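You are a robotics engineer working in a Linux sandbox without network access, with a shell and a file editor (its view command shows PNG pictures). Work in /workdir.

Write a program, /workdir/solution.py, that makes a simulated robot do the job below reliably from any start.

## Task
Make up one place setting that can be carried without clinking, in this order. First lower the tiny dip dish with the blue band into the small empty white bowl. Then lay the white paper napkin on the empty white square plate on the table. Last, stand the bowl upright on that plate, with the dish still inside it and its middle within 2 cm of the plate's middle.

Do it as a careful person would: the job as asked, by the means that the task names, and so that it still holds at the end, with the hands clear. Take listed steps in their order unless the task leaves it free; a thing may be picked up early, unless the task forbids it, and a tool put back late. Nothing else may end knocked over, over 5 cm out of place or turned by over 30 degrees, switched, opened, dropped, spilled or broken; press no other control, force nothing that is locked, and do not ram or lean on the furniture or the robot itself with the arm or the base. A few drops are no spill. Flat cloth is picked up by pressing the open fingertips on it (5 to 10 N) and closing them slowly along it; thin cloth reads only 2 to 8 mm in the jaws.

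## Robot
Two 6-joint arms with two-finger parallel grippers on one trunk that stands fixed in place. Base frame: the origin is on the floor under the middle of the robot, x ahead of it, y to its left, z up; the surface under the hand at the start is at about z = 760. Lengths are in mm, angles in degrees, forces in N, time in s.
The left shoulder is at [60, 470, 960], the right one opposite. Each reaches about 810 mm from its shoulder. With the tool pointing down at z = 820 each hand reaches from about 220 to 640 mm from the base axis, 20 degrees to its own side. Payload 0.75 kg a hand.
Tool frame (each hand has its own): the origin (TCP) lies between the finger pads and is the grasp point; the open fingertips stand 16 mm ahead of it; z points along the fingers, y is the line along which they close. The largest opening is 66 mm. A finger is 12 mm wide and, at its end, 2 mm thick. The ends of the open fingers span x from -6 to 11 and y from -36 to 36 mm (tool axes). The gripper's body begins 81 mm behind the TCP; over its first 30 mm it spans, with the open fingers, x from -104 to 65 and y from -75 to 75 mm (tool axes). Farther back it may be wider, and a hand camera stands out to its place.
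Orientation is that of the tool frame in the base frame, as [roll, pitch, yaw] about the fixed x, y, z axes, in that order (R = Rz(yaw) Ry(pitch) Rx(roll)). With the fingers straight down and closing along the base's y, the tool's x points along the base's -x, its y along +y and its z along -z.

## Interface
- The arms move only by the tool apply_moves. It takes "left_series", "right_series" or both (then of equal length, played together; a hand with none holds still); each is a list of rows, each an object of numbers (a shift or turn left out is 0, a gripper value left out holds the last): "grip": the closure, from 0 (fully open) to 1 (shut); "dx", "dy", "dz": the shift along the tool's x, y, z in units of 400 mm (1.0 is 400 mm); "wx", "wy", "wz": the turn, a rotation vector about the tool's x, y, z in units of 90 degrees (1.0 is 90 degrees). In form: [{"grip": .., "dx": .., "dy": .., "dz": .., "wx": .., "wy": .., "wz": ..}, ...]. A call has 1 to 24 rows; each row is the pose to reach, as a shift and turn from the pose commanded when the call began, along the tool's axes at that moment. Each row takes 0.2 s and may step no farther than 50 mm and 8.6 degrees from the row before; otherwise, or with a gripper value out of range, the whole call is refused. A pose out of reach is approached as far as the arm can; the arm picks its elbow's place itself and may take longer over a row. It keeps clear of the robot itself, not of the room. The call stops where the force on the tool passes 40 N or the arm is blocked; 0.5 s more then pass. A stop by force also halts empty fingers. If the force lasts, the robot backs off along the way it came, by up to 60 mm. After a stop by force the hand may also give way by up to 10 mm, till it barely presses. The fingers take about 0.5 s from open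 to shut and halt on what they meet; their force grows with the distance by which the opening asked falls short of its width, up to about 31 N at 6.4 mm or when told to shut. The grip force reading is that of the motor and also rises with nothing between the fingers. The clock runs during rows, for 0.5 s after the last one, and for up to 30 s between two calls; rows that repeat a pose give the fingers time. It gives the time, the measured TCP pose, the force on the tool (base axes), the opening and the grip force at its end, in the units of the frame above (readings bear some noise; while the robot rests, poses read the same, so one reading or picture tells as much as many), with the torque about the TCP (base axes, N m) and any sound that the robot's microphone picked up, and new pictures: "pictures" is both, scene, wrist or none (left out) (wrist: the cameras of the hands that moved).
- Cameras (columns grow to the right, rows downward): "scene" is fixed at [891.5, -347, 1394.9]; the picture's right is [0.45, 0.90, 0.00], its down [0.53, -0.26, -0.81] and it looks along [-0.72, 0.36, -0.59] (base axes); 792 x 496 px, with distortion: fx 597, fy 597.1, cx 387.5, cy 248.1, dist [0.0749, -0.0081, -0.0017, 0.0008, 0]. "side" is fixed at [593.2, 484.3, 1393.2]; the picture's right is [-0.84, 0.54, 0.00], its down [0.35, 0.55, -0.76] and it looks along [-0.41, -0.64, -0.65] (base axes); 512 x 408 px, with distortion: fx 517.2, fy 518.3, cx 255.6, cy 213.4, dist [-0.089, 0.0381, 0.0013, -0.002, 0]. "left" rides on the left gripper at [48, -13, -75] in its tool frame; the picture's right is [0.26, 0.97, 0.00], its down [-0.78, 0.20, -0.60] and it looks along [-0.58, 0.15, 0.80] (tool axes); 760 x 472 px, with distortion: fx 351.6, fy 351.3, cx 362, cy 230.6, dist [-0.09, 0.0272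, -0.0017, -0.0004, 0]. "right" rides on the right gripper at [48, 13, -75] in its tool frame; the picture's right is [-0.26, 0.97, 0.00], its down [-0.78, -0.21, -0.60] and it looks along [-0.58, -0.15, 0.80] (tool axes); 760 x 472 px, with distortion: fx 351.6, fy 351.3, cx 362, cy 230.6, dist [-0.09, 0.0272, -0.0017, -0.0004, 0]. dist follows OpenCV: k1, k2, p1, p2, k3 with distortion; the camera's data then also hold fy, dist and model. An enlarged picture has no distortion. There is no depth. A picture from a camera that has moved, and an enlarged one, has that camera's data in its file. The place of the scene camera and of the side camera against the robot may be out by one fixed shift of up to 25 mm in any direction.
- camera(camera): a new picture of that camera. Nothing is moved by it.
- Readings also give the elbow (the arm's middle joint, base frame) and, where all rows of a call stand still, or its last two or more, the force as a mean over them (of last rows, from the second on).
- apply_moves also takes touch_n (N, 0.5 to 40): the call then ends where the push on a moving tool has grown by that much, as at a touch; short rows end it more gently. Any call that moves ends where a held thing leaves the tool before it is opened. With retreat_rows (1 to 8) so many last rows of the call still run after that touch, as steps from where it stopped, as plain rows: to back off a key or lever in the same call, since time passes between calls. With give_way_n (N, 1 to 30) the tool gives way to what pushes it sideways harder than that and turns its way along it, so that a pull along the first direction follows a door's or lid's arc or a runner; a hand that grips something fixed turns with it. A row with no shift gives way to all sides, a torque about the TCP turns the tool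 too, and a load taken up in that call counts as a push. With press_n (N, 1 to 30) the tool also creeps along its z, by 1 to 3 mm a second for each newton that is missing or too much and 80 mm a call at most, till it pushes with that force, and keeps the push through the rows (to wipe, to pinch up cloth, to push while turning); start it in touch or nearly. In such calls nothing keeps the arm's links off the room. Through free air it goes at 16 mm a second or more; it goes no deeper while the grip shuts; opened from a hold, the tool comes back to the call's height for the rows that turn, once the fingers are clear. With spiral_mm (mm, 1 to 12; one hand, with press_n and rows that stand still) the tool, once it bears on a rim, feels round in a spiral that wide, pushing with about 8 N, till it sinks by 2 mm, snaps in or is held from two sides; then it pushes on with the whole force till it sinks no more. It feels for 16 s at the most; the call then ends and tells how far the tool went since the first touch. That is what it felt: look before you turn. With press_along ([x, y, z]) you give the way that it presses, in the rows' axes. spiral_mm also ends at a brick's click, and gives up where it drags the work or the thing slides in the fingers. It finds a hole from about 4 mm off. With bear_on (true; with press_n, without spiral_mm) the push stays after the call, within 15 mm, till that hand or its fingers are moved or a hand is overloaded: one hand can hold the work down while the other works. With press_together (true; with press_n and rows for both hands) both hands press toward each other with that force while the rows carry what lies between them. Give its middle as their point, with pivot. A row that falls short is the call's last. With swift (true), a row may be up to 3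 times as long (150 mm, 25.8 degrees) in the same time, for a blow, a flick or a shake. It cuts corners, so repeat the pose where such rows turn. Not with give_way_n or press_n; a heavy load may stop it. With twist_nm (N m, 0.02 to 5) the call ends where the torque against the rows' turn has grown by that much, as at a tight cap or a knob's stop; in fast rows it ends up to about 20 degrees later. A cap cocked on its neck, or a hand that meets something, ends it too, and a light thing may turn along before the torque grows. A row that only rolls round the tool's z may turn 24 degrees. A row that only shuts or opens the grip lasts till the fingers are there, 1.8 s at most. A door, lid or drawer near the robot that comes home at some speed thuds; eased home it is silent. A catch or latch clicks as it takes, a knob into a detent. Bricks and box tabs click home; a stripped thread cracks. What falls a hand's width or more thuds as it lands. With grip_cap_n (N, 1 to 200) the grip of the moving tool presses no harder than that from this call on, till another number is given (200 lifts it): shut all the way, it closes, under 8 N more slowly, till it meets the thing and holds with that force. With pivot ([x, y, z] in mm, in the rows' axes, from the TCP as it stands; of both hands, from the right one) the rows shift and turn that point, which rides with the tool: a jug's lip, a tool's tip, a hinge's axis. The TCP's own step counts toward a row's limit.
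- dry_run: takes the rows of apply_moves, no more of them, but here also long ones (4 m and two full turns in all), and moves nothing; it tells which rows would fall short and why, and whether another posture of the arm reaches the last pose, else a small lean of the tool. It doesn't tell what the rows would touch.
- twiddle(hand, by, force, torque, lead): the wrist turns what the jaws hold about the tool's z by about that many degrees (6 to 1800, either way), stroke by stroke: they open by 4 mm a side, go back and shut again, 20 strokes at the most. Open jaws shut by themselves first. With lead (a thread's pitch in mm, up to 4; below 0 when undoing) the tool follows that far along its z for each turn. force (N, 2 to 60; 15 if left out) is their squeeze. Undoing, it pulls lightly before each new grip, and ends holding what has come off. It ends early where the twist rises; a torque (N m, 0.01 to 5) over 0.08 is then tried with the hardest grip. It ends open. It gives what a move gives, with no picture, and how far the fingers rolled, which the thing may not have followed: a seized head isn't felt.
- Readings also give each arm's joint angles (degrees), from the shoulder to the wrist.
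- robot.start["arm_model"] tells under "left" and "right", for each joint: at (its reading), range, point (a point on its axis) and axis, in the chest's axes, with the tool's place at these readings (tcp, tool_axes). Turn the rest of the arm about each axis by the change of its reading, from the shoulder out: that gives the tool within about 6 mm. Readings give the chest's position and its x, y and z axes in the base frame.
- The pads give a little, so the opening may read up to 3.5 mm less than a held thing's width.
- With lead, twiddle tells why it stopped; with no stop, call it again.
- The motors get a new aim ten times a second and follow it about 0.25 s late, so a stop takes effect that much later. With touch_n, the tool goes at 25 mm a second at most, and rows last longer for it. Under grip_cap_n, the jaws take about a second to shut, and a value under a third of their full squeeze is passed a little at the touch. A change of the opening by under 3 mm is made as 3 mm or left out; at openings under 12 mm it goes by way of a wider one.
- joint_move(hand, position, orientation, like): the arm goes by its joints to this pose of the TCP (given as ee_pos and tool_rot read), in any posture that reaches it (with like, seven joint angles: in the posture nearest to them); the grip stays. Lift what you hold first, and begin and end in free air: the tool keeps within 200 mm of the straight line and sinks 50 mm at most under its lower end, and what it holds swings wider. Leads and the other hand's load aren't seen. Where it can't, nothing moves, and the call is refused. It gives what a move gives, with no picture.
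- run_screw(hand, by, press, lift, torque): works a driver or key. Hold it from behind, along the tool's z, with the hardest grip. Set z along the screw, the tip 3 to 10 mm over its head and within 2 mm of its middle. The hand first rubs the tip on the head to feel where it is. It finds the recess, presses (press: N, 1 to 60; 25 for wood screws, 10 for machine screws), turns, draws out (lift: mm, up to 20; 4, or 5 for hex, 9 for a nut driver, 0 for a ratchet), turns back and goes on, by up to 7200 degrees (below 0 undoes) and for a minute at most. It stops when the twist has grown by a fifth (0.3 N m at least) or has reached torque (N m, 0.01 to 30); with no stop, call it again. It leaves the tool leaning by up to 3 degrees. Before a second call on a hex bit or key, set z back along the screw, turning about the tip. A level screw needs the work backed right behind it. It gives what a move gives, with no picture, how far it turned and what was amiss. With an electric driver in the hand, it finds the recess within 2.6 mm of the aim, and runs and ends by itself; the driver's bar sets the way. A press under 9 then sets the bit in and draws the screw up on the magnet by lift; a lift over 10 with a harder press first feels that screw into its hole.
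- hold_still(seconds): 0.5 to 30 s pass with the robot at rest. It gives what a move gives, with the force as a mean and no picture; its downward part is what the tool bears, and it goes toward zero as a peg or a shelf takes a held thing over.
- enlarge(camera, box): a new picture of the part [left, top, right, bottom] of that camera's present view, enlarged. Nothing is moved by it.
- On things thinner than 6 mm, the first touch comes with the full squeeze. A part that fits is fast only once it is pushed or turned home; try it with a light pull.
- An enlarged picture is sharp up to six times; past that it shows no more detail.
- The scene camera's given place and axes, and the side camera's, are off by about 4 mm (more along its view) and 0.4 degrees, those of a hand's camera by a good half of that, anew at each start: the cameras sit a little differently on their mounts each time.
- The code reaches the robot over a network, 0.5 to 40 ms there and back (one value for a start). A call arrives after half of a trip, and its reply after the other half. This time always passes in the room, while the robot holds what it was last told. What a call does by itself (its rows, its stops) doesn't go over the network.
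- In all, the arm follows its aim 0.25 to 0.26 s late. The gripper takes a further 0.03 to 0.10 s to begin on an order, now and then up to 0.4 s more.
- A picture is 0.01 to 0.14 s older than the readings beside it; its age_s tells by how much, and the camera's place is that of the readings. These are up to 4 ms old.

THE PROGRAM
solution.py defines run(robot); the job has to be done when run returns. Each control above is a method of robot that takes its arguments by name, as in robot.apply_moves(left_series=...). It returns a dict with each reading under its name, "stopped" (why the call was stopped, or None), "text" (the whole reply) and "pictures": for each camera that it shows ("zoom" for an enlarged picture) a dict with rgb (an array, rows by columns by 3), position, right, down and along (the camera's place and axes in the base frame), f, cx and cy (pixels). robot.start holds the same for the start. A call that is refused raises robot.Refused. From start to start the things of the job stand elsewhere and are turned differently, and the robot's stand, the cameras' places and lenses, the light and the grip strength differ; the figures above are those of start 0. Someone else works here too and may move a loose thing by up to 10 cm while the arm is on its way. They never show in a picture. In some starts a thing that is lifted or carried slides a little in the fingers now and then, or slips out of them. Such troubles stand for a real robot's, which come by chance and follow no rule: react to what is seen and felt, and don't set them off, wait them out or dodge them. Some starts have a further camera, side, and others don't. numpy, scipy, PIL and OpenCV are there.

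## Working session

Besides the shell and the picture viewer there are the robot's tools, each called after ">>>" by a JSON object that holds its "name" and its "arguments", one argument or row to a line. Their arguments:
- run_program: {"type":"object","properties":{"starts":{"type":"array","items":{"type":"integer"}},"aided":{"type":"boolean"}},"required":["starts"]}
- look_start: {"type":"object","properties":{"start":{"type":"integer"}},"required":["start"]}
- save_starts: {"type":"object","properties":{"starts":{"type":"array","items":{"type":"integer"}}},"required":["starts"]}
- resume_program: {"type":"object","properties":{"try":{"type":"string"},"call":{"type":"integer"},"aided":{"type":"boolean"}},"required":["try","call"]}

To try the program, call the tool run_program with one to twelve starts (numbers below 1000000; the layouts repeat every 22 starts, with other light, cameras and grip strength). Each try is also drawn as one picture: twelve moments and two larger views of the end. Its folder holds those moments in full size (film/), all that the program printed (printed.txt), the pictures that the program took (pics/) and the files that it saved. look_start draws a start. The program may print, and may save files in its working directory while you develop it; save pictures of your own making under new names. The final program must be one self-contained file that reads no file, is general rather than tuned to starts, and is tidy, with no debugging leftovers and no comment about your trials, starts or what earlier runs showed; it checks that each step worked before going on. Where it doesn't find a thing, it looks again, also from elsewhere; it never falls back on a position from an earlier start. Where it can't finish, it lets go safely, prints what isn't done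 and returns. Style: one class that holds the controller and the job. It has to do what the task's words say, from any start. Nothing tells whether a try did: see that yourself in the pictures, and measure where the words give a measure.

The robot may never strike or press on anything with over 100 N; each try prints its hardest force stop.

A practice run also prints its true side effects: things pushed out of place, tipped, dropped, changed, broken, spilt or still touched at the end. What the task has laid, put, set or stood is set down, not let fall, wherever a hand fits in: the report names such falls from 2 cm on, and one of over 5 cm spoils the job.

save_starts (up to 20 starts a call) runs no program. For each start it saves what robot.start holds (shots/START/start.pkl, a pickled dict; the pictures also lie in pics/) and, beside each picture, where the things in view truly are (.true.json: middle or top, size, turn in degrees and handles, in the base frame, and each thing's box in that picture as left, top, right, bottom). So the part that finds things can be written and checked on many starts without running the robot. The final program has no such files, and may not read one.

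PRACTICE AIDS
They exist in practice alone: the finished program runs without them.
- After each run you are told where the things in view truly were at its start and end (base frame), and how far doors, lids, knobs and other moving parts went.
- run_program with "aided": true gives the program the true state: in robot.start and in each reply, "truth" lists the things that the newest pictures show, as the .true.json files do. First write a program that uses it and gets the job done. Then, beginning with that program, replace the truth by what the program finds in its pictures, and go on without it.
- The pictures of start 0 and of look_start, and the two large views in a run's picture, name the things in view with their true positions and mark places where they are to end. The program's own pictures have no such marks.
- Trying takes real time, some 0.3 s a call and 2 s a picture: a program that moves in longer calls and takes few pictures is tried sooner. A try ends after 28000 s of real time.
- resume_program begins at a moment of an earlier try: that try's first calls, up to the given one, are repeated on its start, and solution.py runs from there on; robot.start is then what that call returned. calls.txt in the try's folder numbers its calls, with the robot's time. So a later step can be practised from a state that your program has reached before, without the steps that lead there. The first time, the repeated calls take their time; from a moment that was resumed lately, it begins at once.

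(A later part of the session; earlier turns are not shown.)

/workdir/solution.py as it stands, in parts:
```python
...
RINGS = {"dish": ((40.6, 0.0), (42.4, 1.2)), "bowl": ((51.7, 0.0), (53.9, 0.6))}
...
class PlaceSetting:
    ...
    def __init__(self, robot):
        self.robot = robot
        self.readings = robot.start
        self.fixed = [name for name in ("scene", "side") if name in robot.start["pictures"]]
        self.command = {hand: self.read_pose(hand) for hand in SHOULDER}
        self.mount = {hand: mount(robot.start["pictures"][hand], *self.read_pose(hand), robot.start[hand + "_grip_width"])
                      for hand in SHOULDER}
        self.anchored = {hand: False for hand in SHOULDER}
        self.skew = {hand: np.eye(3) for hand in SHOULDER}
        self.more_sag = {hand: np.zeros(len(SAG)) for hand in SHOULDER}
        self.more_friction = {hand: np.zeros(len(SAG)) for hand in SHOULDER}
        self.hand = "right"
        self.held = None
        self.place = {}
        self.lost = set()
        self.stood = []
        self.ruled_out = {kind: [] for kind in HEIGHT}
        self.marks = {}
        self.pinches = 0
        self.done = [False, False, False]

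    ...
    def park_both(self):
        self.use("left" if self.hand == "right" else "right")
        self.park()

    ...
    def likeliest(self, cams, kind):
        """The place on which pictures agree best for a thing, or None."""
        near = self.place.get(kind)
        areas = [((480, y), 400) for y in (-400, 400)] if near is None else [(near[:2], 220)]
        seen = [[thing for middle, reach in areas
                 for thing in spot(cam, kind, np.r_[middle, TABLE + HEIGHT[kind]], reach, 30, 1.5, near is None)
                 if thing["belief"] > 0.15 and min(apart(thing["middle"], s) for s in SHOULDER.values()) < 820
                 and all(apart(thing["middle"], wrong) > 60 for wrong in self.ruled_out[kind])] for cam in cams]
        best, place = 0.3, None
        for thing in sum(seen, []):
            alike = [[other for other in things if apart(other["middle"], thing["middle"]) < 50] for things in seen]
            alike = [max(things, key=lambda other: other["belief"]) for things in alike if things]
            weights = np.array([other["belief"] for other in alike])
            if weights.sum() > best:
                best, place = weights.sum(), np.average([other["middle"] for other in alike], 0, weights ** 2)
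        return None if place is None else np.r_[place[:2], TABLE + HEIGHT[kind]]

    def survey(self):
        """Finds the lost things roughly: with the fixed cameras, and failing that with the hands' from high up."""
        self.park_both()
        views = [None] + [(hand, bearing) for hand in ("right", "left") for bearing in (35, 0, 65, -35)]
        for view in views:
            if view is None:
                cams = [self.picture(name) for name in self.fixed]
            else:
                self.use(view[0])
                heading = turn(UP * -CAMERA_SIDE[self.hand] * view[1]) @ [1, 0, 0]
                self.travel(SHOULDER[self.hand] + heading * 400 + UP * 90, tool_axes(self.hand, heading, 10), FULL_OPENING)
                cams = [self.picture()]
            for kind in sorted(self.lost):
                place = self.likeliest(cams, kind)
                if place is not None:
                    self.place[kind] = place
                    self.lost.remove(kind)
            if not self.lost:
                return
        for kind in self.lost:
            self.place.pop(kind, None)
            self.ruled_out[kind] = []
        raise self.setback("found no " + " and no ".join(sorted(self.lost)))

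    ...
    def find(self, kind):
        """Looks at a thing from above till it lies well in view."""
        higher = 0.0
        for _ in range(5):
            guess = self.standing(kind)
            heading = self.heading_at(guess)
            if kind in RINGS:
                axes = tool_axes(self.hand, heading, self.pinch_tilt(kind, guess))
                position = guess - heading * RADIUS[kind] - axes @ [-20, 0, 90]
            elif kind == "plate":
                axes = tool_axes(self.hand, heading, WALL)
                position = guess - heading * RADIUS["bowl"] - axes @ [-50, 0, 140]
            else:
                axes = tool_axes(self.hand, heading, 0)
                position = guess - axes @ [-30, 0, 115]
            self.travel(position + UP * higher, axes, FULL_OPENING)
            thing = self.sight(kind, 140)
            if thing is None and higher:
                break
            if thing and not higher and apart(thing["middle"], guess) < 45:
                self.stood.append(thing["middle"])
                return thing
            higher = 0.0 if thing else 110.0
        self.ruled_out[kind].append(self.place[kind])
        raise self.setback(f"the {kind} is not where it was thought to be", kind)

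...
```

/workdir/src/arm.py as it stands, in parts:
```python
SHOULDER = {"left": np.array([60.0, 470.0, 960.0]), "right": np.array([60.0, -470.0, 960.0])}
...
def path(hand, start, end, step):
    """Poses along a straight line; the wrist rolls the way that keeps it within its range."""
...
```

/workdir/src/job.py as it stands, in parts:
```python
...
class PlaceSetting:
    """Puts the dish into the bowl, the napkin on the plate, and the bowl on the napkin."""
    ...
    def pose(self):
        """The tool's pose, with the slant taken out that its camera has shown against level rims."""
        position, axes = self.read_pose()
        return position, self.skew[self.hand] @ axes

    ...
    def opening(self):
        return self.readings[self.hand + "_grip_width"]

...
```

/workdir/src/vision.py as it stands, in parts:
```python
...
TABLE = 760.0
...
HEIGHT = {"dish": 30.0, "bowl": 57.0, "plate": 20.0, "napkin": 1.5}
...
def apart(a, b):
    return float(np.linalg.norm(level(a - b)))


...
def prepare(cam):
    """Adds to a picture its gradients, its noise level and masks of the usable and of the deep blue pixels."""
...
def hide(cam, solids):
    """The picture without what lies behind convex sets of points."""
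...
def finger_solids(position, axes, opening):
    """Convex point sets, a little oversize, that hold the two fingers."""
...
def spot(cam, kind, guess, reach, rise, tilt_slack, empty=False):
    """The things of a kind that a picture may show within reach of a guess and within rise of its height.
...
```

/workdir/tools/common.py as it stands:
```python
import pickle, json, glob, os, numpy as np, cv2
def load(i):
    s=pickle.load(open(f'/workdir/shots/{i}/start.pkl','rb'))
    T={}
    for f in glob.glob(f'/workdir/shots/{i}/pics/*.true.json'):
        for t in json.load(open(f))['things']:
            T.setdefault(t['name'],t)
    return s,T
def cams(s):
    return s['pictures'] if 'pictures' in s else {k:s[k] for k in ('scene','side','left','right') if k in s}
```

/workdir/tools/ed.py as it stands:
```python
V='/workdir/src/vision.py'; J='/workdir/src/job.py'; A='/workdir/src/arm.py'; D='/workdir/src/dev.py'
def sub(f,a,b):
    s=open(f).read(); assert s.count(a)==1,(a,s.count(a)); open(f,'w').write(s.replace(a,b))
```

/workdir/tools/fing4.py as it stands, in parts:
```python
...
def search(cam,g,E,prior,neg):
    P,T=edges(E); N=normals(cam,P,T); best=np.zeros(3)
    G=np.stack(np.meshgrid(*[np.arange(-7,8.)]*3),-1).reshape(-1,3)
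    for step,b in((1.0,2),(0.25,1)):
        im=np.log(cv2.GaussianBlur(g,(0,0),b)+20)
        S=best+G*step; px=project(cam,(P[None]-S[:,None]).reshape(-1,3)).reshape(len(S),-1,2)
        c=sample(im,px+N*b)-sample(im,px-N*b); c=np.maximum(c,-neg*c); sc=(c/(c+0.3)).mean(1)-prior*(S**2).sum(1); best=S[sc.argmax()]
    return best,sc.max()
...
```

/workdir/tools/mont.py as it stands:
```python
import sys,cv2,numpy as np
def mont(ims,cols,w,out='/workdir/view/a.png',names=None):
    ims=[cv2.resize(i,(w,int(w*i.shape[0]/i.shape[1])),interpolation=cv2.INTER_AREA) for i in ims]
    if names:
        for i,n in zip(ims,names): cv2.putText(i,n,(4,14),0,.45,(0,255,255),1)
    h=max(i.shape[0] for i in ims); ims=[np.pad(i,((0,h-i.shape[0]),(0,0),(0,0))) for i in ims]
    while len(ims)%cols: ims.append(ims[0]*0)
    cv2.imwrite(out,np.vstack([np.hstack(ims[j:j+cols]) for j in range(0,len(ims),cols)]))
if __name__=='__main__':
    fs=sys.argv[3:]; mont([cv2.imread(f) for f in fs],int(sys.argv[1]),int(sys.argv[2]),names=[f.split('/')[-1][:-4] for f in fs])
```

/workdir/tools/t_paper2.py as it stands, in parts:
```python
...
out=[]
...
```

```bash
cd /workdir && ls runs | tail -25; ls runs/038_start37 | head -80; cat runs/038_start37/log.txt | head -80
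```

```text
032_start14
032_start6
032_start7
033_start7
034_start104
035_start104
036_start100
037_start104
037_start106
037_start107
037_start108
037_start109
037_start110
037_start111
037_start112
037_start6
037_start7
038_start113
038_start114
038_start115
038_start116
038_start117
038_start118
038_start119
038_start37
01_scene_bowl.jpg
01_scene_bowl.pkl
02_scene_dish.jpg
02_scene_dish.pkl
03_scene_napkin.jpg
03_scene_napkin.pkl
04_scene_plate.jpg
04_scene_plate.pkl
05_l_bowl.jpg
05_l_bowl.pkl
06_l_dish.jpg
06_l_dish.pkl
07_scene_bowl.jpg
07_scene_bowl.pkl
08_l_dish.jpg
08_l_dish.pkl
09_l_dish.jpg
09_l_dish.pkl
100_r_plate.jpg
100_r_plate.pkl
101_scene_plate.jpg
101_scene_plate.pkl
102_r_napkin.jpg
102_r_napkin.pkl
103_r_napkin.jpg
103_r_napkin.pkl
104_r_napkin.jpg
104_r_napkin.pkl
105_r_napkin.jpg
105_r_napkin.pkl
106_scene_napkin.jpg
106_scene_napkin.pkl
107_r_napkin.jpg
107_r_napkin.pkl
108_r_napkin.jpg
108_r_napkin.pkl
109_r_napkin.jpg
109_r_napkin.pkl
10_l_dish.jpg
10_l_dish.pkl
110_l_napkin.jpg
110_l_napkin.pkl
111_r_plate.jpg
111_r_plate.pkl
112_scene_plate.jpg
112_scene_plate.pkl
113_r_napkin.jpg
113_r_napkin.pkl
114_r_napkin.jpg
114_r_napkin.pkl
115_scene_napkin.jpg
115_scene_napkin.pkl
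116_r_napkin.jpg
116_r_napkin.pkl
117_r_napkin.jpg
117_r_napkin.pkl
118_r_napkin.jpg
118_r_napkin.pkl
119_l_napkin.jpg
119_l_napkin.pkl
11_l_dish.jpg
11_l_dish.pkl
120_l_napkin.jpg
120_l_napkin.pkl
121_l_napkin.jpg
121_l_napkin.pkl
122_l_napkin.jpg
122_l_napkin.pkl
123_scene_napkin.jpg
123_scene_napkin.pkl
124_r_plate.jpg
124_r_plate.pkl
125_scene_plate.jpg
125_scene_plate.pkl
126_r_napkin.jpg
126_r_napkin.pkl
127_r_napkin.jpg
127_r_napkin.pkl
128_scene_napkin.jpg
128_scene_napkin.pkl
MOUNT {'left': array([ 0.3,  2.8, -1.2]), 'right': array([ 0.9,  0.2, -0.6])}
[0 t0] right survey 
   01_scene_bowl b0.62 s0.62 v1.00 [340.1 134.3 824.5] lean 0.3 T:bowl [321 127 788] tilt 0
   02_scene_dish b0.93 s0.93 v1.00 [547.3  53.8 791.9] lean 0.4 T:dish [533  49 775] tilt 0
   03_scene_napkin b0.37 s0.69 v0.70 [ 629.1 -393.8  740.5] lean 0.0 T:[ 390 -340  761] top 764.0 open 1.0
   04_scene_plate b0.67 s0.67 v1.00 [ 410.  -156.9  778.2] lean 0.1 T:plate [ 396 -161  770] tilt 0
    {'bowl': array([340.1, 134.3, 817. ]), 'dish': array([547.3,  53.8, 790. ]), 'napkin': array([ 629.1, -393.8,  761.5]), 'plate': array([ 410. , -156.9,  780. ])}
[5 t11] left nest_dish 
   05_l_bowl b0.71 s0.71 v0.89 [328.1 126.3 817. ] lean 0.7 T:bowl [321 127 788] tilt 0
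   06_l_dish b0.00 s0.20 v0.89 [315.9 126.  816.4] lean 33.6 T:dish [533  49 775] tilt 0
   07_scene_bowl b0.63 s0.63 v1.00 [336.4 131.9 818.7] lean 0.2 T:bowl [321 127 788] tilt 0
   08_l_dish b0.94 s0.94 v0.90 [531.8  51.  787.8] lean 2.1 T:dish [533  49 775] tilt 0
[10 t20] left take dish
   09_l_dish b0.92 s0.92 v0.71 [532.3  46.3 790.1] lean 0.5 T:dish [533  49 775] tilt 0
   10_l_dish b0.00 s0.89 v0.68 [532.5  46.3 789.9] lean 0.1 T:dish [533  49 775] tilt 0
    rim_in_fingers [ 0.5 13. ] w 24.4
   11_l_dish b0.00 s0.96 v0.54 [535.9  49.1 820.2] lean 1.7 T:dish [534  53 808] tilt 1
    rim_in_fingers [ 0.4 11. ] w 2.9
    held [ 5.  40.  13.8] [  2.   22.4 -97.4] gf 33.0
   12_scene_bowl b0.76 s0.76 v1.00 [334.7 130.7 816.7] lean 0.5 T:bowl [321 127 788] tilt 0
[21 t33] left lower_dish 
   13_l_dish b0.00 s0.90 v0.54 [440.8  84.4 822.5] lean 1.4 T:dish [438  87 806] tilt 2
    rim_in_fingers [ 0.4 11.3] w 2.9
    held [ 4.9 39.9 13.7] [  2.9  23.  -97.3] gf 33.6
   14_scene_bowl b0.60 s0.60 v1.00 [335.3 131.3 817.3] lean 0.3 T:bowl [321 127 788] tilt 0
   15_l_dish b0.00 s0.93 v0.54 [328.5 123.3 861.7] lean 0.1 T:dish [323 126 845] tilt 1
    rim_in_fingers [ 0.4 11.7] w 2.9
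    held [ 4.9 39.8 13.5] [  2.7  23.4 -97.2] gf 32.9
   16_l_bowl b0.00 s0.35 v0.23 [328.2 125.6 812.9] lean 0.1 T:bowl [321 127 788] tilt 0
   17_l_dish b0.00 s0.88 v0.54 [334.6 127.4 828.1] lean 0.8 T:dish [330 131 812] tilt 1
    rim_in_fingers [ 0.4 11.2] w 2.9
    held [ 5.1 40.  13.5] [  2.3  22.1 -97.5] gf 32.8
   18_l_bowl b0.00 s0.36 v0.22 [331.8 125.5 810.9] lean 0.1 T:bowl [322 128 790] tilt 3
[30 t45] left release    
[32 t48] left nest_dish 
   19_l_bowl b0.81 s0.81 v0.86 [332.2 124.9 815.2] lean 0.9 T:bowl [327 128 788] tilt 0
   20_l_dish b0.00 s0.94 v0.97 [329.7 126.1 802.9] lean 1.5 T:dish [327 128 786] tilt 0
[35 t50] left lay_napkin 
   21_r_plate b0.65 s0.65 v0.89 [ 403.4 -150.1  784.7] lean 1.4 T:plate [ 396 -161  770] tilt 0
   22_scene_plate b0.68 s0.68 v1.00 [ 409.7 -157.5  777.3] lean 0.1 T:plate [ 396 -161  770] tilt 0
   23_r_napkin b0.21 s0.40 v1.00 [ 636.5 -363.7  772.4] lean 0.0 T:[ 390 -340  761] top 764.0 open 1.0
   24_r_napkin b0.20 s0.43 v1.00 [ 605.  -363.7  761.6] lean 0.0 T:[ 390 -340  761] top 764.0 open 1.0
!!!! SETBACK the napkin is not where it was thought to be ('napkin',)
[43 t62] right recover 
[43 t62] right survey 
   25_scene_napkin b0.35 s0.68 v0.68 [ 632.4 -375.2  759.9] lean 0.0 T:[ 390 -340  761] top 764.0 open 1.0
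   26_r_napkin b0.11 s0.21 v1.00 [ 466.6 -161.1  738.1] lean 0.0 T:[ 390 -340  761] top 764.0 open 1.0
   27_r_napkin b0.31 s0.51 v1.00 [ 607.8 -378.   788.6] lean 0.1 T:[ 390 -340  761] top 764.0 open 1.0
   28_r_napkin b0.30 s0.55 v1.00 [ 610.6 -358.5  737.2] lean 0.2 T:[ 390 -340  761] top 764.0 open 1.0
   29_l_napkin b0.10 s0.66 v0.46 [ 802.4 -320.8  772.9] lean 0.1 T:[ 390 -340  761] top 764.0 open 1.0
   30_l_napkin b0.24 s0.43 v1.00 [ 772.6 -266.7  784.3] lean 0.2 T:[ 390 -340  761] top 764.0 open 1.0
   31_l_napkin b0.28 s0.39 v1.00 [ 478.  -632.2  736.8] lean 0.7 T:[ 390 -340  761] top 764.0 open 1.0
   32_l_napkin b0.13 s0.58 v0.73 [ 774.9 -250.5  749.7] lean 0.2 T:[ 390 -340  761] top 764.0 open 1.0
!!!! SETBACK found no napkin ()
[62 t94] left recover 
[62 t94] left survey 
   33_scene_napkin b0.39 s0.44 v1.00 [310.4 107.8 737. ] lean 0.1 T:[ 390 -340  761] top 764.0 open 1.0
    {'bowl': array([331.5, 126. , 814.4]), 'dish': array([329.7, 126.1, 802.9]), 'plate': array([ 400.8, -148.2,  783.9]), 'napkin': array([310.4, 107.8, 761.5])}
[64 t97] right lay_napkin 
   34_r_plate b0.65 s0.65 v0.84 [ 401.4 -145.7  784.8] lean 0.2 T:plate [ 396 -161  770] tilt 0
   35_scene_plate b0.68 s0.68 v1.00 [ 409.7 -157.4  777.4] lean 0.1 T:plate [ 396 -161  770] tilt 0
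   36_r_napkin b0.12 s0.48 v0.72 [320.  164.4 774.4] lean 0.0 T:[ 390 -340  761] top 764.0 open 1.0
   37_r_napkin b0.34 s0.53 v0.82 [328.9 170.6 755.1] lean 0.0 T:[ 390 -340  761] top 764.0 open 1.0
!!!! SETBACK the napkin is not where it was thought to be ('napkin',)
[71 t106] right recover 
[71 t106] right survey 
   38_scene_napkin b0.45 s0.45 v1.00 [323.4 129.1 787.8] lean 0.3 T:[ 390 -340  761] top 764.0 open 1.0
   39_r_napkin b0.15 s0.51 v1.00 [320.2 146.6 788.3] lean 0.2 T:[ 390 -340  761] top 764.0 open 1.0
   40_r_napkin b0.26 s0.40 v1.00 [519.2 224.3 784.2] lean 0.3 T:[ 390 -340  761] top 764.0 open 1.0
   41_r_napkin b0.17 s0.46 v1.00 [339.1 190.  759.8] lean 0.1 T:[ 390 -340  761] top 764.0 open 1.0
   42_l_napkin b0.46 s0.47 v0.88 [306.3 109.6 737.5] lean 0.1 T:[ 390 -340  761] top 764.0 open 1.0
   43_l_napkin b0.16 s0.31 v1.00 [400.1 -87.5 773.6] lean 0.2 T:[ 390 -340  761] top 764.0 open 1.0
   44_l_napkin b0.08 s0.35 v0.94 [ 249.3 -102.8  770. ] lean 0.0 T:[ 390 -340  761] top 764.0 open 1.0
   45_l_napkin b0.14 s0.34 v0.42 [546.7 237.2 740.6] lean 0.0 T:[ 390 -340  761] top 764.0 open 1.0
!!!! SETBACK found no napkin ()
[90 t140] left recover 
[90 t140] left survey 
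   46_scene_napkin b0.37 s0.44 v1.00 [306.8 104.6 734.8] lean 0.2 T:[ 390 -340  761] top 764.0 open 1.0
    {'bowl': array([331.5, 126. , 814.4]), 'dish': array([329.7, 126.1, 802.9]), 'plate': array([ 401.1, -145.5,  784.6]), 'napkin': array([306.8, 104.6, 761.5])}
[92 t143] right lay_napkin 
```

```bash
cd /workdir && cat tools/ov2.py | head -30; cat > tools/t_s2.py <<'EOF'
import sys,pickle,time,glob; sys.path.insert(0,'/workdir/tools')
from common import load
for f in('vision','arm','job'): exec(open(f'/workdir/src/{f}.py').read())
from multiprocessing import Pool
cv2.setNumThreads(1)
NM={'dish':'dip dish','bowl':'small bowl','plate':'plate at the table edge','napkin':'paper napkin'}
class R: pass
def one(i):
    s,T=load(i); r=R(); r.start=s; p=PlaceSetting(r); out={}
    for n in ('scene','side','left','right'):
        cam=prepare(s['pictures'][n])
        if n in SHOULDER:
            p.hand=n; pos,ax=p.pose(); cam=hide(cam,finger_solids(pos,ax,p.opening()))
        for k in NM:
            th=[t for m in (-400,400) for t in spot(cam,k,np.r_[480,m,TABLE+HEIGHT[k]],400,30,1.5,True) if min(apart(t['middle'],q) for q in SHOULDER.values())<820]
            out[n,k]=[(t['middle'],t['belief']) for t in th]
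    return i,out,{k:T.get(NM[k]) for k in NM}
if __name__=='__main__':
    with Pool(2) as p: pickle.dump(p.map(one,range(40)),open('/workdir/view/s2.pkl','wb'))
EOF
time python3 tools/t_s2.py
```

```text
import pickle,sys,numpy as np,cv2
sys.path.insert(0,'/workdir/tools'); from mont import mont
exec(open('/workdir/src/vision.py').read()); exec(open('/workdir/src/arm.py').read())
np.set_printoptions(precision=1,suppress=True,linewidth=200)
def loadcam(f):
    d=pickle.load(open(f,'rb'))
    if 'png' in d: d['cam']['rgb']=cv2.imdecode(d['png'],1)
    cam=prepare(d['cam']); cam['free']=np.unpackbits(d['free'])[:cam['free'].size].reshape(cam['free'].shape); return d,cam
def over(cam,f,z=3,m=15):
    lo=np.maximum(f['pixels'].min(0)-m,0).astype(int); hi=np.minimum(f['pixels'].max(0)+m,cam['rgb'].shape[1::-1]).astype(int)
    im=cv2.resize(cam['rgb'][lo[1]:hi[1],lo[0]:hi[0],::-1],None,fx=z,fy=z,interpolation=cv2.INTER_CUBIC)
    for p,h,u in zip(f['pixels'],f['hits'],usable(cam,f['pixels'])):
        if u: cv2.circle(im,tuple(((p-lo+.5)*z*8).astype(int)),10,(0,int(255*h),int(255*(1-h))),-1,cv2.LINE_AA,3)
    return im
if __name__=='__main__':
    ims=[]
    for f in sys.argv[1:]:
        d,cam=loadcam(f); ims.append(over(cam,d['things'][0]))
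    mont(ims,2,780)
real	5m50.543s
user	11m31.911s
sys	0m1.139s
```

```bash
cd /workdir && cat > tools/t_s3.py <<'EOF'
import pickle,numpy as np
D=pickle.load(open('/workdir/view/s2.pkl','rb'))
ap=lambda a,b:np.linalg.norm((np.array(a)-np.array(b))[:2])
for k in ('dish','bowl','plate','napkin'):
    print(k)
    for n in ('scene','side','left','right'):
        tr=[];fa=[]
        for i,o,T in D:
            t=T[k]
            if not t: continue
            tr.append(max([b for m,b in o[n,k] if ap(m,t['centre'])<50]+[0])); fa.append(max([b for m,b in o[n,k] if ap(m,t['centre'])>=50]+[0]))
        tr=np.sort(tr);fa=np.sort(fa)
        print('  ',n,'true',np.round(tr[[0,1,2,4,8,20,-1]],2),'false',np.round(fa[[20,-8,-4,-3,-2,-1]],2))
for i,o,T in D:
    t=T['napkin']; 
    r=[(max([b for m,b in o[n,'napkin'] if ap(m,t['centre'])<50]+[0]),max([b for m,b in o[n,'napkin'] if ap(m,t['centre'])>=50]+[0])) for n in ('scene','side','left','right')]
    if r[0][0]<0.6: print(i,np.round(r,2).tolist(),t['centre'])
EOF
python3 tools/t_s3.py
```

```text
dish
   scene true [0.56 0.62 0.62 0.71 0.73 0.84 0.97] false [0.09 0.13 0.31 0.35 0.37 0.44]
   side true [0.31 0.32 0.36 0.51 0.56 0.7  0.95] false [0.09 0.12 0.14 0.18 0.29 0.38]
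   left true [0.   0.   0.   0.   0.   0.   0.86] false [0.09 0.29 0.36 0.36 0.41 0.44]
   right true [0.   0.   0.   0.   0.   0.   0.79] false [0.1  0.17 0.19 0.23 0.32 0.46]
bowl
   scene true [0.56 0.62 0.63 0.67 0.72 0.75 0.83] false [0.26 0.28 0.32 0.33 0.44 0.54]
   side true [0.51 0.52 0.53 0.56 0.6  0.7  0.84] false [0.28 0.34 0.37 0.37 0.49 0.68]
   left true [0.   0.   0.   0.   0.38 0.61 0.81] false [0.3  0.4  0.48 0.51 0.52 0.54]
   right true [0.   0.   0.   0.   0.   0.5  0.89] false [0.34 0.41 0.45 0.46 0.5  0.56]
plate
   scene true [0.67 0.68 0.7  0.79 0.93 0.95 0.97] false [0.18 0.25 0.26 0.26 0.26 0.34]
   side true [0.19 0.28 0.41 0.72 0.76 0.92 0.97] false [0.23 0.27 0.28 0.3  0.34 0.35]
   left true [0.   0.   0.   0.   0.32 0.62 0.96] false [0.08 0.2  0.35 0.36 0.39 0.86]
   right true [0.   0.17 0.18 0.32 0.49 0.63 0.79] false [0.18 0.21 0.26 0.27 0.28 0.34]
napkin
   scene true [0.   0.   0.41 0.69 0.73 0.77 0.83] false [0.22 0.27 0.31 0.31 0.35 0.36]
   side true [0.   0.   0.23 0.52 0.59 0.75 0.81] false [0.22 0.28 0.33 0.34 0.43 0.44]
   left true [0.   0.   0.   0.   0.   0.   0.32] false [0.17 0.2  0.22 0.22 0.24 0.3 ]
   right true [0.09 0.24 0.31 0.38 0.41 0.58 0.79] false [0.17 0.19 0.23 0.27 0.31 0.32]
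6 [[0.0, 0.27], [0.75, 0.22], [0.0, 0.13], [0.52, 0.22]] [390.0, -340.0, 761.0]
18 [[0.41, 0.27], [0.81, 0.08], [0.0, 0.17], [0.77, 0.18]] [390.0, -340.0, 761.0]
37 [[0.0, 0.35], [0.77, 0.24], [0.0, 0.14], [0.68, 0.15]] [390.0, -340.0, 761.0]
```

```bash
cd /workdir && cat > /tmp/e1.py <<'EOF'
exec(open('/workdir/tools/ed.py').read())
sub(J,'''        self.lost = set()
        self.stood = []
''','''        self.lost = set()
        self.met = set()
        self.stood = []
''')
sub(J,'''        """The place on which pictures agree best for a thing, or None."""
        near = self.place.get(kind)
        areas = [((480, y), 400) for y in (-400, 400)] if near is None else [(near[:2], 220)]
        seen = [[thing for middle, reach in areas
                 for thing in spot(cam, kind, np.r_[middle, TABLE + HEIGHT[kind]], reach, 30, 1.5, near is None)
                 if thing["belief"] > 0.15 and min(apart(thing["middle"], s) for s in SHOULDER.values()) < 820
                 and all(apart(thing["middle"], wrong) > 60 for wrong in self.ruled_out[kind])] for cam in cams]
        best, place = 0.3, None
        for thing in sum(seen, []):
            alike = [[other for other in things if apart(other["middle"], thing["middle"]) < 50] for things in seen]
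            alike = [max(things, key=lambda other: other["belief"]) for things in alike if things]
            weights = np.array([other["belief"] for other in alike])
            if weights.sum() > best:
                best, place = weights.sum(), np.average([other["middle"] for other in alike], 0, weights ** 2)
        return None if place is None else np.r_[place[:2], TABLE + HEIGHT[kind]]
''','''        """The place on which pictures agree best for a thing, after the sum of their beliefs in it.

        A thing that the hand has met is looked for near its last place, any other on the whole table.
        """
        areas = [(self.place[kind][:2], 220)] if kind in self.met else [((480, y), 400) for y in (-400, 400)]
        wrong = self.ruled_out[kind] + [self.place[other] for other in RINGS if kind == "napkin" and other not in self.lost]
        seen = [[thing for middle, reach in areas
                 for thing in spot(cam, kind, np.r_[middle, TABLE + HEIGHT[kind]], reach, 30, 1.5, kind not in self.met)
                 if thing["belief"] > 0.15 and min(apart(thing["middle"], s) for s in SHOULDER.values()) < 820
                 and all(apart(thing["middle"], place) > 60 for place in wrong)] for cam in cams]
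        best = 0.0, None
        for thing in sum(seen, []):
            alike = [[other for other in things if apart(other["middle"], thing["middle"]) < 50] for things in seen]
            alike = [max(things, key=lambda other: other["belief"]) for things in alike if things]
            weights = np.array([other["belief"] for other in alike])
            if weights.sum() > best[0]:
                place = np.average([other["middle"] for other in alike], 0, weights ** 2)
                best = weights.sum(), np.r_[place[:2], TABLE + HEIGHT[kind]]
        return best
''')
sub(J,'''        """Finds the lost things roughly: with the fixed cameras, and failing that with the hands' from high up."""
        self.park_both()
''','''        """Finds the lost things roughly: with the fixed cameras, and while in doubt with the hands' from high up."""
        self.park_both()
        best = {kind: (0.0, None) for kind in self.lost}
''')
sub(J,'''                place = self.likeliest(cams, kind)
                if place is not None:
                    self.place[kind] = place
                    self.lost.remove(kind)
''','''                best[kind] = max(best[kind], self.likeliest(cams, kind), key=lambda found: found[0])
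                if best[kind][0] > (0.3 if view == views[-1] else 0.5):
                    self.place[kind] = best[kind][1]
                    self.lost.remove(kind)
''')
sub(J,'''        for kind in self.lost:
            self.place.pop(kind, None)
            self.ruled_out[kind] = []
''','''        self.met -= self.lost
        self.ruled_out.update({kind: [] for kind in self.lost})
''')
sub(J,'''                self.stood.append(thing["middle"])
''','''                self.met.add(kind)
                self.stood.append(thing["middle"])
''')
EOF
python3 /tmp/e1.py && tools/mk && grep -n NOSIDE= solution.py
```

```text
1211:NOSIDE=True
```

>>> {"name": "run_program", "arguments": {
  "starts": [37,6,18],
  "aided": true
}}

```text
start 37: the program ran to its end; ended at 181 s after 105 calls; force stops 0; side effects: none; picture: runs/039_start37/film.png
truly, at the start (base frame, mm): dip dish middle [533.0, 49.0, 775.0], turned 21.0 degrees; small bowl middle [321.0, 127.0, 788.0], turned 95.0 degrees; paper napkin middle [390.0, -340.0, 761.0], its own corners [[329.0, -305.0, 760.0], [349.0, -397.0, 760.0], [445.0, -379.0, 760.0], [427.0, -286.0, 761.0]], 100% lying open; plate at the table edge middle [396.0, -161.0, 770.0], turned -163.0 degrees; wrapper roller handle middle [259.0, 270.0, 817.0], turned to -0.0 degrees (shut 0.0, open 30.0); dough disc middle [412.0, 328.0, 765.0]; wrapper roller middle [241.0, 394.0, 780.0], turned to 0.0 degrees (shut 0.0, open 360.0); dough disc middle [347.0, 405.0, 765.0]
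truly, at the end (base frame, mm): dip dish middle [390.0, -165.0, 795.0], turned -7.0 degrees; small bowl middle [390.0, -164.0, 797.0], turned 20.0 degrees; paper napkin middle [395.0, -157.0, 773.0], its own corners [[342.0, -148.0, 798.0], [360.0, -199.0, 789.0], [450.0, -192.0, 771.0], [426.0, -101.0, 777.0]], 89% lying open; plate at the table edge middle [391.0, -162.0, 770.0], turned -163.0 degrees; chopsticks middle [460.0, -660.0, 764.0], turned -2.0 degrees; wrapper roller handle middle [259.0, 270.0, 817.0], turned to -0.0 degrees (shut 0.0, open 30.0); teaspoon middle [500.0, -580.0, 767.0], turned -10.0 degrees; wrapper roller middle [241.0, 394.0, 780.0], turned to 0.0 degrees (shut 0.0, open 360.0); dough disc middle [347.0, 405.0, 765.0]
truly, parts that move: wrapper roller handle turns from 0 (shut) to 30 (open) degrees: -0 at the start, -0 to -0 on the way, -0 at the end; wrapper roller turns from 0 (shut) to 360 (open) degrees: 0 at the start, 0 to 0 on the way, 0 at the end; wrapper roller swivel turns from 0 (shut) to 360 (open) degrees: 0 at the start, 0 to 0 on the way, 0 at the end

start 6: the program ran to its end; ended at 231 s after 148 calls; force stops 0; side effects: none; picture: runs/039_start6/film.png
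truly, at the start (base frame, mm): dip dish middle [568.0, -110.0, 775.0], turned -129.0 degrees; small bowl middle [422.0, 139.0, 788.0], turned -149.0 degrees; paper napkin middle [390.0, -340.0, 761.0], its own corners [[329.0, -305.0, 760.0], [349.0, -397.0, 760.0], [445.0, -379.0, 760.0], [427.0, -286.0, 761.0]], 100% lying open; plate at the table edge middle [340.0, -160.0, 770.0], turned -71.0 degrees; wrapper roller handle middle [259.0, 270.0, 817.0], turned to -0.0 degrees (shut 0.0, open 30.0); dough disc middle [412.0, 328.0, 765.0]; wrapper roller middle [241.0, 394.0, 780.0], turned to 0.0 degrees (shut 0.0, open 360.0); dough disc middle [347.0, 405.0, 765.0]; dumpling middle [705.0, -334.0, 774.0]; flour bowl middle [727.0, 133.0, 790.0], turned -90.0 degrees
truly, at the end (base frame, mm): dip dish middle [334.0, -168.0, 797.0], turned -118.0 degrees; small bowl middle [333.0, -164.0, 797.0], turned -150.0 degrees; paper napkin middle [346.0, -163.0, 772.0], its own corners [[290.0, -134.0, 776.0], [302.0, -194.0, 790.0], [393.0, -210.0, 775.0], [387.0, -116.0, 781.0]], 89% lying open; plate at the table edge middle [334.0, -162.0, 770.0], turned -71.0 degrees; chopsticks middle [460.0, -660.0, 764.0], turned -2.0 degrees; teaspoon middle [500.0, -580.0, 767.0], turned -10.0 degrees; wrapper roller handle middle [259.0, 270.0, 817.0], turned to -0.0 degrees (shut 0.0, open 30.0); wrapper roller middle [241.0, 394.0, 780.0], turned to 0.0 degrees (shut 0.0, open 360.0)
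truly, parts that move: wrapper roller handle turns from 0 (shut) to 30 (open) degrees: -0 at the start, -0 to -0 on the way, -0 at the end; wrapper roller turns from 0 (shut) to 360 (open) degrees: 0 at the start, 0 to 0 on the way, 0 at the end; wrapper roller swivel turns from 0 (shut) to 360 (open) degrees: 0 at the start, 0 to 0 on the way, 0 at the end
Setback: the fingers shut on too little of the napkin
Setback: stopped in row 14 (right hand): the held thing left the tool; the commanded pose is now the measured one

start 18: the program ran to its end; ended at 187 s after 107 calls; force stops 0; side effects: none; picture: runs/039_start18/film.png
truly, at the start (base frame, mm): dip dish middle [525.0, 28.0, 775.0], turned 125.0 degrees; small bowl middle [269.0, 39.0, 788.0], turned -15.0 degrees; paper napkin middle [390.0, -340.0, 761.0], its own corners [[329.0, -305.0, 760.0], [349.0, -397.0, 760.0], [445.0, -379.0, 760.0], [427.0, -286.0, 761.0]], 100% lying open; plate at the table edge middle [318.0, -164.0, 770.0], turned 165.0 degrees; wrapper roller handle middle [259.0, 270.0, 817.0], turned to -0.0 degrees (shut 0.0, open 30.0); dough disc middle [412.0, 328.0, 765.0]; wrapper roller middle [241.0, 394.0, 780.0], turned to 0.0 degrees (shut 0.0, open 360.0); dough disc middle [347.0, 405.0, 765.0]; dumpling middle [705.0, -334.0, 774.0]; flour bowl middle [727.0, 133.0, 790.0], turned -90.0 degrees
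truly, at the end (base frame, mm): dip dish middle [316.0, -180.0, 795.0], turned 139.0 degrees; small bowl middle [316.0, -180.0, 797.0], turned -41.0 degrees; paper napkin middle [323.0, -174.0, 771.0], its own corners [[280.0, -211.0, 789.0], [347.0, -217.0, 787.0], [383.0, -148.0, 774.0], [294.0, -119.0, 776.0]], 87% lying open; plate at the table edge middle [316.0, -179.0, 770.0], turned 164.0 degrees; chopsticks middle [460.0, -660.0, 764.0], turned -2.0 degrees; teaspoon middle [500.0, -580.0, 767.0], turned -10.0 degrees; wrapper roller handle middle [259.0, 270.0, 817.0], turned to -0.0 degrees (shut 0.0, open 30.0); wrapper roller middle [241.0, 394.0, 780.0], turned to 0.0 degrees (shut 0.0, open 360.0)
truly, parts that move: wrapper roller handle turns from 0 (shut) to 30 (open) degrees: -0 at the start, -0 to -0 on the way, -0 at the end; wrapper roller turns from 0 (shut) to 360 (open) degrees: 0 at the start, 0 to 0 on the way, 0 at the end; wrapper roller swivel turns from 0 (shut) to 360 (open) degrees: 0 at the start, 0 to 0 on the way, 0 at the end
```

```bash
cd /workdir && tools/sm 'runs/039*'; python3 tools/mont.py 3 520 runs/039_start37/end.jpg runs/039_start6/end.jpg runs/039_start18/end.jpg; head -12 runs/039_start37/log.txt
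```

```text
039_start18 r:survey@0 l:take d@25 d13 d12 d12 d12 d12 tilt1/1 r:take n@54 td-3 td-3 paper(9.3,12.,0.73) tilt2/1 r:take b@81 d12 d14 d16 td2 tilt1/0 END [T, T, T] 180.2 real 358  dish [316 -180 795] tilt 0 bowl [316 -180 797] tilt 0 plate [316 -179 770] tilt 0 [323 -174 771] top 789.0 open 0.87
039_start37 r:survey@0 l:take d@25 d13 d13 d13 d13 d13 tilt1/0 r:take n@53 td-3 td-8 paper(9.1,8.4,0.82) tilt0/0 r:take b@80 d9 d15 d14 td1 tilt2/3 END [T, T, T] 174.2 real 335  dish [390 -165 795] tilt 3 bowl [390 -164 797] tilt 0 plate [391 -162 770] tilt 0 [395 -157 773] top 798.0 open 0.89
039_start6 r:survey@0 l:take b@7 d13 d11 l:set_aside@15 td-1 r:take d@27 d9 d12 d12 d12 d11 d10 tilt60/18 r:take n@63 td-3 !!the fingers shut on too little of the napkin () paper(0.,0.,0.00) r:take n@79 td-3 !!row 14 (right hand): the held thing left the t paper(0.,0.,0.00) r:take n@96 td-2 td-6 paper(17.3,3.5,0.75) tilt18/18 r:take b@123 d12 d11 d13 td-1 tilt12/14 END [T, T, T] 224.1 real 468  dish [334 -168 797] tilt 14 bowl [333 -164 797] tilt 0 plate [334 -162 770] tilt 0 [346 -163 772] top 790.0 open 0.89
MOUNT {'left': array([ 0.3,  2.8, -1.2]), 'right': array([ 0.9,  0.2, -0.6])}
[0 t0] right survey 
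   01_scene_bowl b0.64 s0.64 v1.00 [336.2 131.8 818.2] lean 0.3 T:bowl [321 127 788] tilt 0
   02_scene_dish b0.91 s0.91 v1.00 [550.   60.1 807.8] lean 0.4 T:dish [533  49 775] tilt 0
   03_scene_napkin b0.37 s0.69 v0.70 [ 629.2 -393.8  740.5] lean 0.0 T:[ 390 -340  761] top 764.0 open 1.0
   04_scene_plate b0.67 s0.67 v1.00 [ 410.  -156.9  778.3] lean 0.1 T:plate [ 396 -161  770] tilt 0
   05_r_napkin b0.26 s0.44 v1.00 [323.4 136.5 784.5] lean 0.1 T:[ 390 -340  761] top 764.0 open 1.0
   06_r_napkin b0.40 s0.76 v0.68 [ 392.3 -364.2  763.7] lean 0.1 T:[ 390 -340  761] top 764.0 open 1.0
   07_r_napkin b0.19 s0.35 v1.00 [336.2 235.4 739.9] lean 0.1 T:[ 390 -340  761] top 764.0 open 1.0
   08_r_napkin b0.33 s0.54 v1.00 [ 601.6 -389.7  762.8] lean 0.2 T:[ 390 -340  761] top 764.0 open 1.0
   09_l_napkin b0.43 s0.69 v0.78 [ 379.7 -290.2  752.6] lean 0.6 T:[ 390 -340  761] top 764.0 open 1.0
   10_l_napkin b0.29 s0.53 v1.00 [ 362.7 -294.2  735.7] lean 0.5 T:[ 390 -340  761] top 764.0 open 1.0
```

View /workdir/view/a.png

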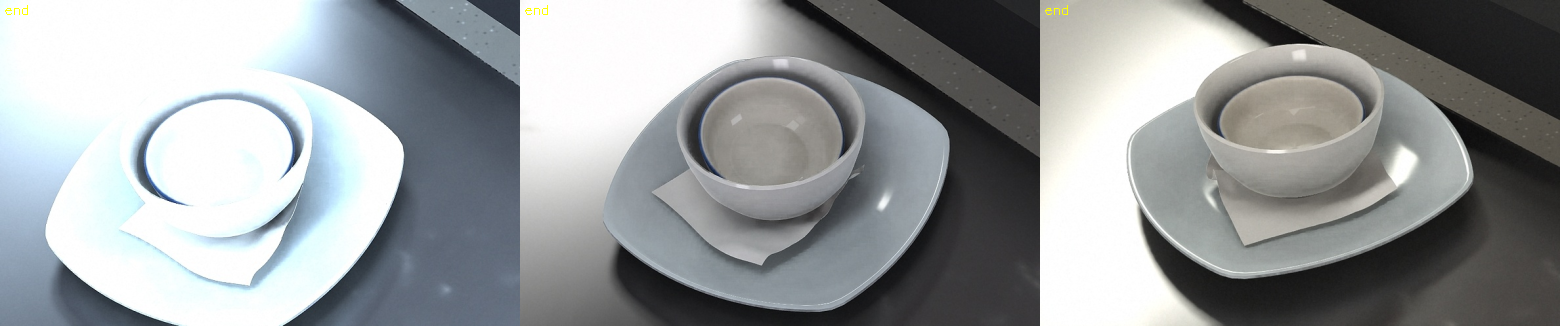

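```bash
cd /workdir && sed -n 1,75p runs/039_start6/log.txt; cat tools/sm
```

```text
MOUNT {'left': array([-0.8,  4.2,  2.8]), 'right': array([ 2.5, -1.2, -4.5])}
[0 t0] right survey 
   01_scene_bowl b0.79 s0.91 v1.00 [426.2 150.  818. ] lean 0.4 T:bowl [422 139 788] tilt 0
   02_scene_dish b0.85 s0.96 v1.00 [573.8 -96.2 796.6] lean 0.7 T:dish [ 568 -110  775] tilt 0
   03_scene_napkin b0.63 s0.63 v1.00 [ 392.9 -328.5  762.5] lean 0.4 T:[ 390 -340  761] top 764.0 open 1.0
   04_scene_plate b0.75 s0.79 v1.00 [ 343.6 -149.7  780.6] lean 0.4 T:plate [ 340 -160  770] tilt 0
    {'bowl': array([426.2, 150. , 817. ]), 'dish': array([573.8, -96.2, 790. ]), 'napkin': array([ 392.9, -328.5,  761.5]), 'plate': array([ 343.6, -149.7,  780. ])}
[5 t10] left nest_dish 
   05_l_bowl b0.74 s0.74 v0.86 [421.8 144.9 815.9] lean 2.0 T:bowl [422 139 788] tilt 0
[7 t16] left take bowl
   06_l_dish b0.00 s0.17 v0.96 [420.1 146.5 802.9] lean 14.9 T:dish [ 568 -110  775] tilt 0
   07_l_bowl b0.68 s0.68 v0.71 [424.7 146.2 817.7] lean 1.1 T:bowl [422 139 788] tilt 0
   08_l_bowl b0.00 s0.63 v0.67 [424.7 146.2 818.3] lean 0.1 T:bowl [422 139 788] tilt 0
    rim_in_fingers [ 0.6 13.6] w 20.9
   09_l_bowl b0.00 s0.74 v0.54 [427.  148.9 850.1] lean 2.1 T:bowl [424 141 821] tilt 2
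    rim_in_fingers [ 0.4 11.8] w 2.5
    held [ 2.1 51.7 16.1] [  3.4  23.  -97.2] gf 24.9
[15 t27] left set_aside 
    touch_down -0.9182257430085201 w 2.5
[18 t34] left release    
[20 t38] left nest_dish 
   10_r_bowl b0.83 s0.83 v0.89 [410.7  30.  811.9] lean 5.6 T:bowl [404  29 788] tilt 0
   11_r_dish b0.00 s0.22 v0.96 [399.4  34.4 799.4] lean 19.7 T:dish [ 568 -110  775] tilt 0
   12_scene_bowl b0.93 s0.93 v1.00 [409.4  40.7 819.5] lean 0.2 T:bowl [404  29 788] tilt 0
   13_r_dish b0.92 s0.92 v1.00 [ 565.2 -106.   788.3] lean 2.6 T:dish [ 568 -110  775] tilt 0
[27 t48] right take dish
   14_r_dish b0.83 s0.83 v0.73 [ 568.2 -100.6  792.1] lean 0.6 T:dish [ 568 -110  775] tilt 0
   15_r_dish b0.00 s0.88 v0.72 [ 567.6 -100.8  791.1] lean 0.1 T:dish [ 568 -110  775] tilt 0
    rim_in_fingers [7.3 9. ] w 24.4
   16_r_dish b0.82 s0.82 v0.74 [ 568. -101.  791.] lean 0.2 T:dish [ 568 -110  775] tilt 0
   17_r_dish b0.00 s0.87 v0.69 [ 567.8 -100.6  791.3] lean 0.1 T:dish [ 568 -110  775] tilt 0
    rim_in_fingers [ 2.2 12.1] w 24.4
   18_r_dish b0.00 s0.83 v0.53 [ 570.4 -101.5  822.9] lean 1.1 T:dish [ 571 -110  807] tilt 1
    rim_in_fingers [ 1.1 12.3] w 3.5
    held [  3.1 -39.1  13.7] [ -0.5 -25.6 -96.7] gf 25.3
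   19_scene_bowl b0.92 s0.92 v1.00 [409.4  40.8 819.6] lean 0.3 T:bowl [404  29 788] tilt 0
[43 t66] right lower_dish 
   20_r_dish b0.00 s0.90 v0.52 [497.8 -42.  823.9] lean 0.5 T:dish [498 -50 804] tilt 1
    rim_in_fingers [ 0.7 12.3] w 3.5
    held [  3.1 -39.4  13.9] [ -0.3 -26.  -96.6] gf 25.4
   21_scene_bowl b0.91 s0.91 v1.00 [409.6  41.  819.9] lean 0.2 T:bowl [404  29 788] tilt 0
   22_r_dish b0.00 s0.83 v0.53 [404.9  36.6 860. ] lean 1.2 T:dish [402  29 841] tilt 3
    rim_in_fingers [ 0.9 11.6] w 3.5
    held [  3.1 -39.3  14.3] [ -0.2 -25.5 -96.7] gf 24.8
   23_r_bowl b0.00 s0.39 v0.30 [407.5  38.8 814.7] lean 0.1 T:bowl [404  29 788] tilt 0
   24_r_dish b0.00 s0.85 v0.52 [413.7  43.4 836.5] lean 2.9 T:dish [414  36 818] tilt 0
    rim_in_fingers [ 0.6 10.4] w 3.5
    held [  3.1 -39.9  14.2] [ -0.4 -22.1 -97.5] gf 25.0
   25_r_bowl b0.00 s0.43 v0.28 [409.1  39.3 816.8] lean 0.3 T:bowl [406  30 790] tilt 3
[51 t77] right release    
[53 t80] right nest_dish 
   26_l_bowl b0.85 s0.85 v0.86 [412.3  38.8 815.4] lean 1.3 T:bowl [407  30 788] tilt 0
   27_l_dish b0.00 s0.92 v0.90 [404.7  36.6 799.6] lean 60.2 T:dish [407  25 789] tilt 18
[57 t88] left lay_napkin 
   28_r_plate b0.74 s0.74 v0.84 [ 350.1 -141.1  788.2] lean 2.9 T:plate [ 340 -160  770] tilt 0
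   29_scene_plate b0.77 s0.77 v1.00 [ 343.4 -149.8  780.4] lean 0.4 T:plate [ 340 -160  770] tilt 0
   30_r_napkin b0.73 s0.73 v0.81 [ 379.7 -344.6  762.2] lean 0.0 T:[ 390 -340  761] top 764.0 open 1.0
[63 t97] right take_napkin napkin
   31_r_napkin b0.78 s0.78 v0.76 [ 382.9 -332.7  755.5] lean 0.0 T:[ 390 -340  761] top 764.0 open 1.0
    touch_down -2.6000000000000227 w 32.0
!!!! SETBACK the fingers shut on too little of the napkin ()
[70 t113] right recover 
[72 t116] right lay_napkin 
   paper [0. 0. 0.] size 0.00 T:[ 379 -345  762] top 775.0 open 1.0 T:plate [ 340 -160  770] tilt 0
   32_r_plate b0.73 s0.73 v0.85 [ 346.4 -146.   783.1] lean 0.2 T:plate [ 340 -160  770] tilt 0
   33_scene_plate b0.78 s0.78 v1.00 [ 343.1 -150.2  780. ] lean 0.4 T:plate [ 340 -160  770] tilt 0
   34_r_napkin b0.65 s0.65 v0.81 [ 369.8 -348.7  757.5] lean 0.0 T:[ 379 -345  762] top 775.0 open 1.0
[79 t123] right take_napkin napkin
   35_r_napkin b0.50 s0.55 v0.74 [ 376.3 -334.7  752.6] lean 0.0 T:[ 379 -345  762] top 775.0 open 1.0
   36_r_napkin b0.55 s0.60 v0.73 [ 380.9 -336.2  748.7] lean 0.0 T:[ 379 -345  762] top 775.0 open 1.0
    touch_down -3.1000000000000227 w 32.0
   STOP 87 stopped in row 14 (right hand): the held thing left the tool; the commanded pose is now the measured one
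!!!! SETBACK stopped in row 14 (right hand): the held thing left the tool; the commanded pose is now the measured one ()
[87 t136] right recover 
[89 t139] right lay_napkin 
#!/usr/bin/env python3
"""one-line-per-event summary of dev logs"""
import sys,re,glob
for d in sorted(sum([glob.glob(a) for a in sys.argv[1:]],[])):
    out=[]; last=''
    try: L=open(d+'/log.txt').read().split('\n')
    except OSError: print(d,'no log'); continue
    for i,l in enumerate(L):
        l=re.sub(r'\s+',' ',l).strip().replace('[ ','[')
        m=re.match(r'\[(\d+) t\d+\] (\w)\w+ (\w+) ?(.*)',l)
        if m:
            n=m.group(3)
            if n in('take','take_napkin','level_dish','set_aside','survey'): out.append('%s:%s%s@%s'%(m.group(2),n.replace('take_napkin','take'),' '+m.group(4)[:1] if n.startswith('take') else '',m.group(1)))
        elif 'SETBACK' in l: out.append('!!'+l[13:70].replace('stopped in row','row'))
        elif 'SOUND' in l or 'MOVED' in l: out.append(l[:50] if 'SOUND' in l else 'MOVED')
        elif l.startswith('rim_in'): out.append('d%s'%re.findall(r'[\d.]+',l)[1].split('.')[0])
        elif l.startswith('touch_down'): out.append('td%.0f'%float(l.split()[1]))
        elif l.startswith('paper'): m=re.match(r'paper \[(\S+) (\S+) .*size (\S+)',l); out.append('paper(%s,%s,%s)'%m.groups())
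        elif re.match(r'\d+_[lr]_dish',l) and i and re.search(r'_[lr]_bowl b0\.[4-9]',L[i-1]) and re.search(r' s0\.[5-9]',l): out.append('tilt'+re.search(r'lean (\d+)',l).group(1)+'/'+(re.search(r'tilt (\d+)',l) or ['','?'])[1])
        elif l.startswith('END'): out.append(l.replace('True','T').replace('False','F'))
        elif l.startswith('FINAL') and 'T:' in l: out.append(l.replace('T:','').replace('FINAL',''))
    print(d[5:],' '.join(out))
```

```bash
cd /workdir && sed -i 's/^NOSIDE=True/NOSIDE=False/' src/dev.py && cp src/job.py src/job_v6.py && cp src/vision.py src/vision_v6.py && cp src/arm.py src/arm_v6.py && tools/mk final && cat > tools/lint.py <<'EOF'
import ast,re,collections
s=open('/workdir/solution.py').read(); t=ast.parse(s)
L=s.split('\n'); print(len(L),'lines; >120:',[(i+1,len(l)) for i,l in enumerate(L) if len(l)>120])
loads=collections.Counter()
for n in ast.walk(t):
    if isinstance(n,ast.Name) and isinstance(n.ctx,ast.Load): loads[n.id]+=1
    if isinstance(n,ast.Attribute) and isinstance(n.ctx,ast.Load): loads[n.attr]+=1
for n in ast.walk(t):
    if isinstance(n,ast.FunctionDef):
        if not loads[n.name] and n.name!='__init__': print('unused def',n.name)
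        ld={x.id for x in ast.walk(n) if isinstance(x,ast.Name) and isinstance(x.ctx,ast.Load)}
        for x in ast.walk(n):
            if isinstance(x,ast.Name) and isinstance(x.ctx,ast.Store) and x.id not in ld and x.id!='_': print('unused local',n.name,x.id)
        for a in n.args.args:
            if a.arg not in ld: print('unused arg',n.name,a.arg)
    if isinstance(n,ast.Attribute) and isinstance(n.ctx,ast.Store) and not loads[n.attr]: print('unused attr',n.attr)
for n in t.body:
    if isinstance(n,ast.Assign) and not loads[n.targets[0].id]: print('unused const',n.targets[0].id)
for i,l in enumerate(L):
    if re.search(r'\b(start \d|trial|earlier|runs?\b|seen so far|debug|truth|TODO)',l): print(i+1,l)
EOF
python3 tools/lint.py
```

```text
1204 lines; >120: [(16, 125), (90, 121), (371, 123), (402, 122), (526, 122), (710, 124), (736, 123), (888, 124), (938, 125), (967, 126), (1015, 123), (1043, 129)]
1178     def run(self):
1202 def run(robot):
1203     PlaceSetting(robot).run()
```

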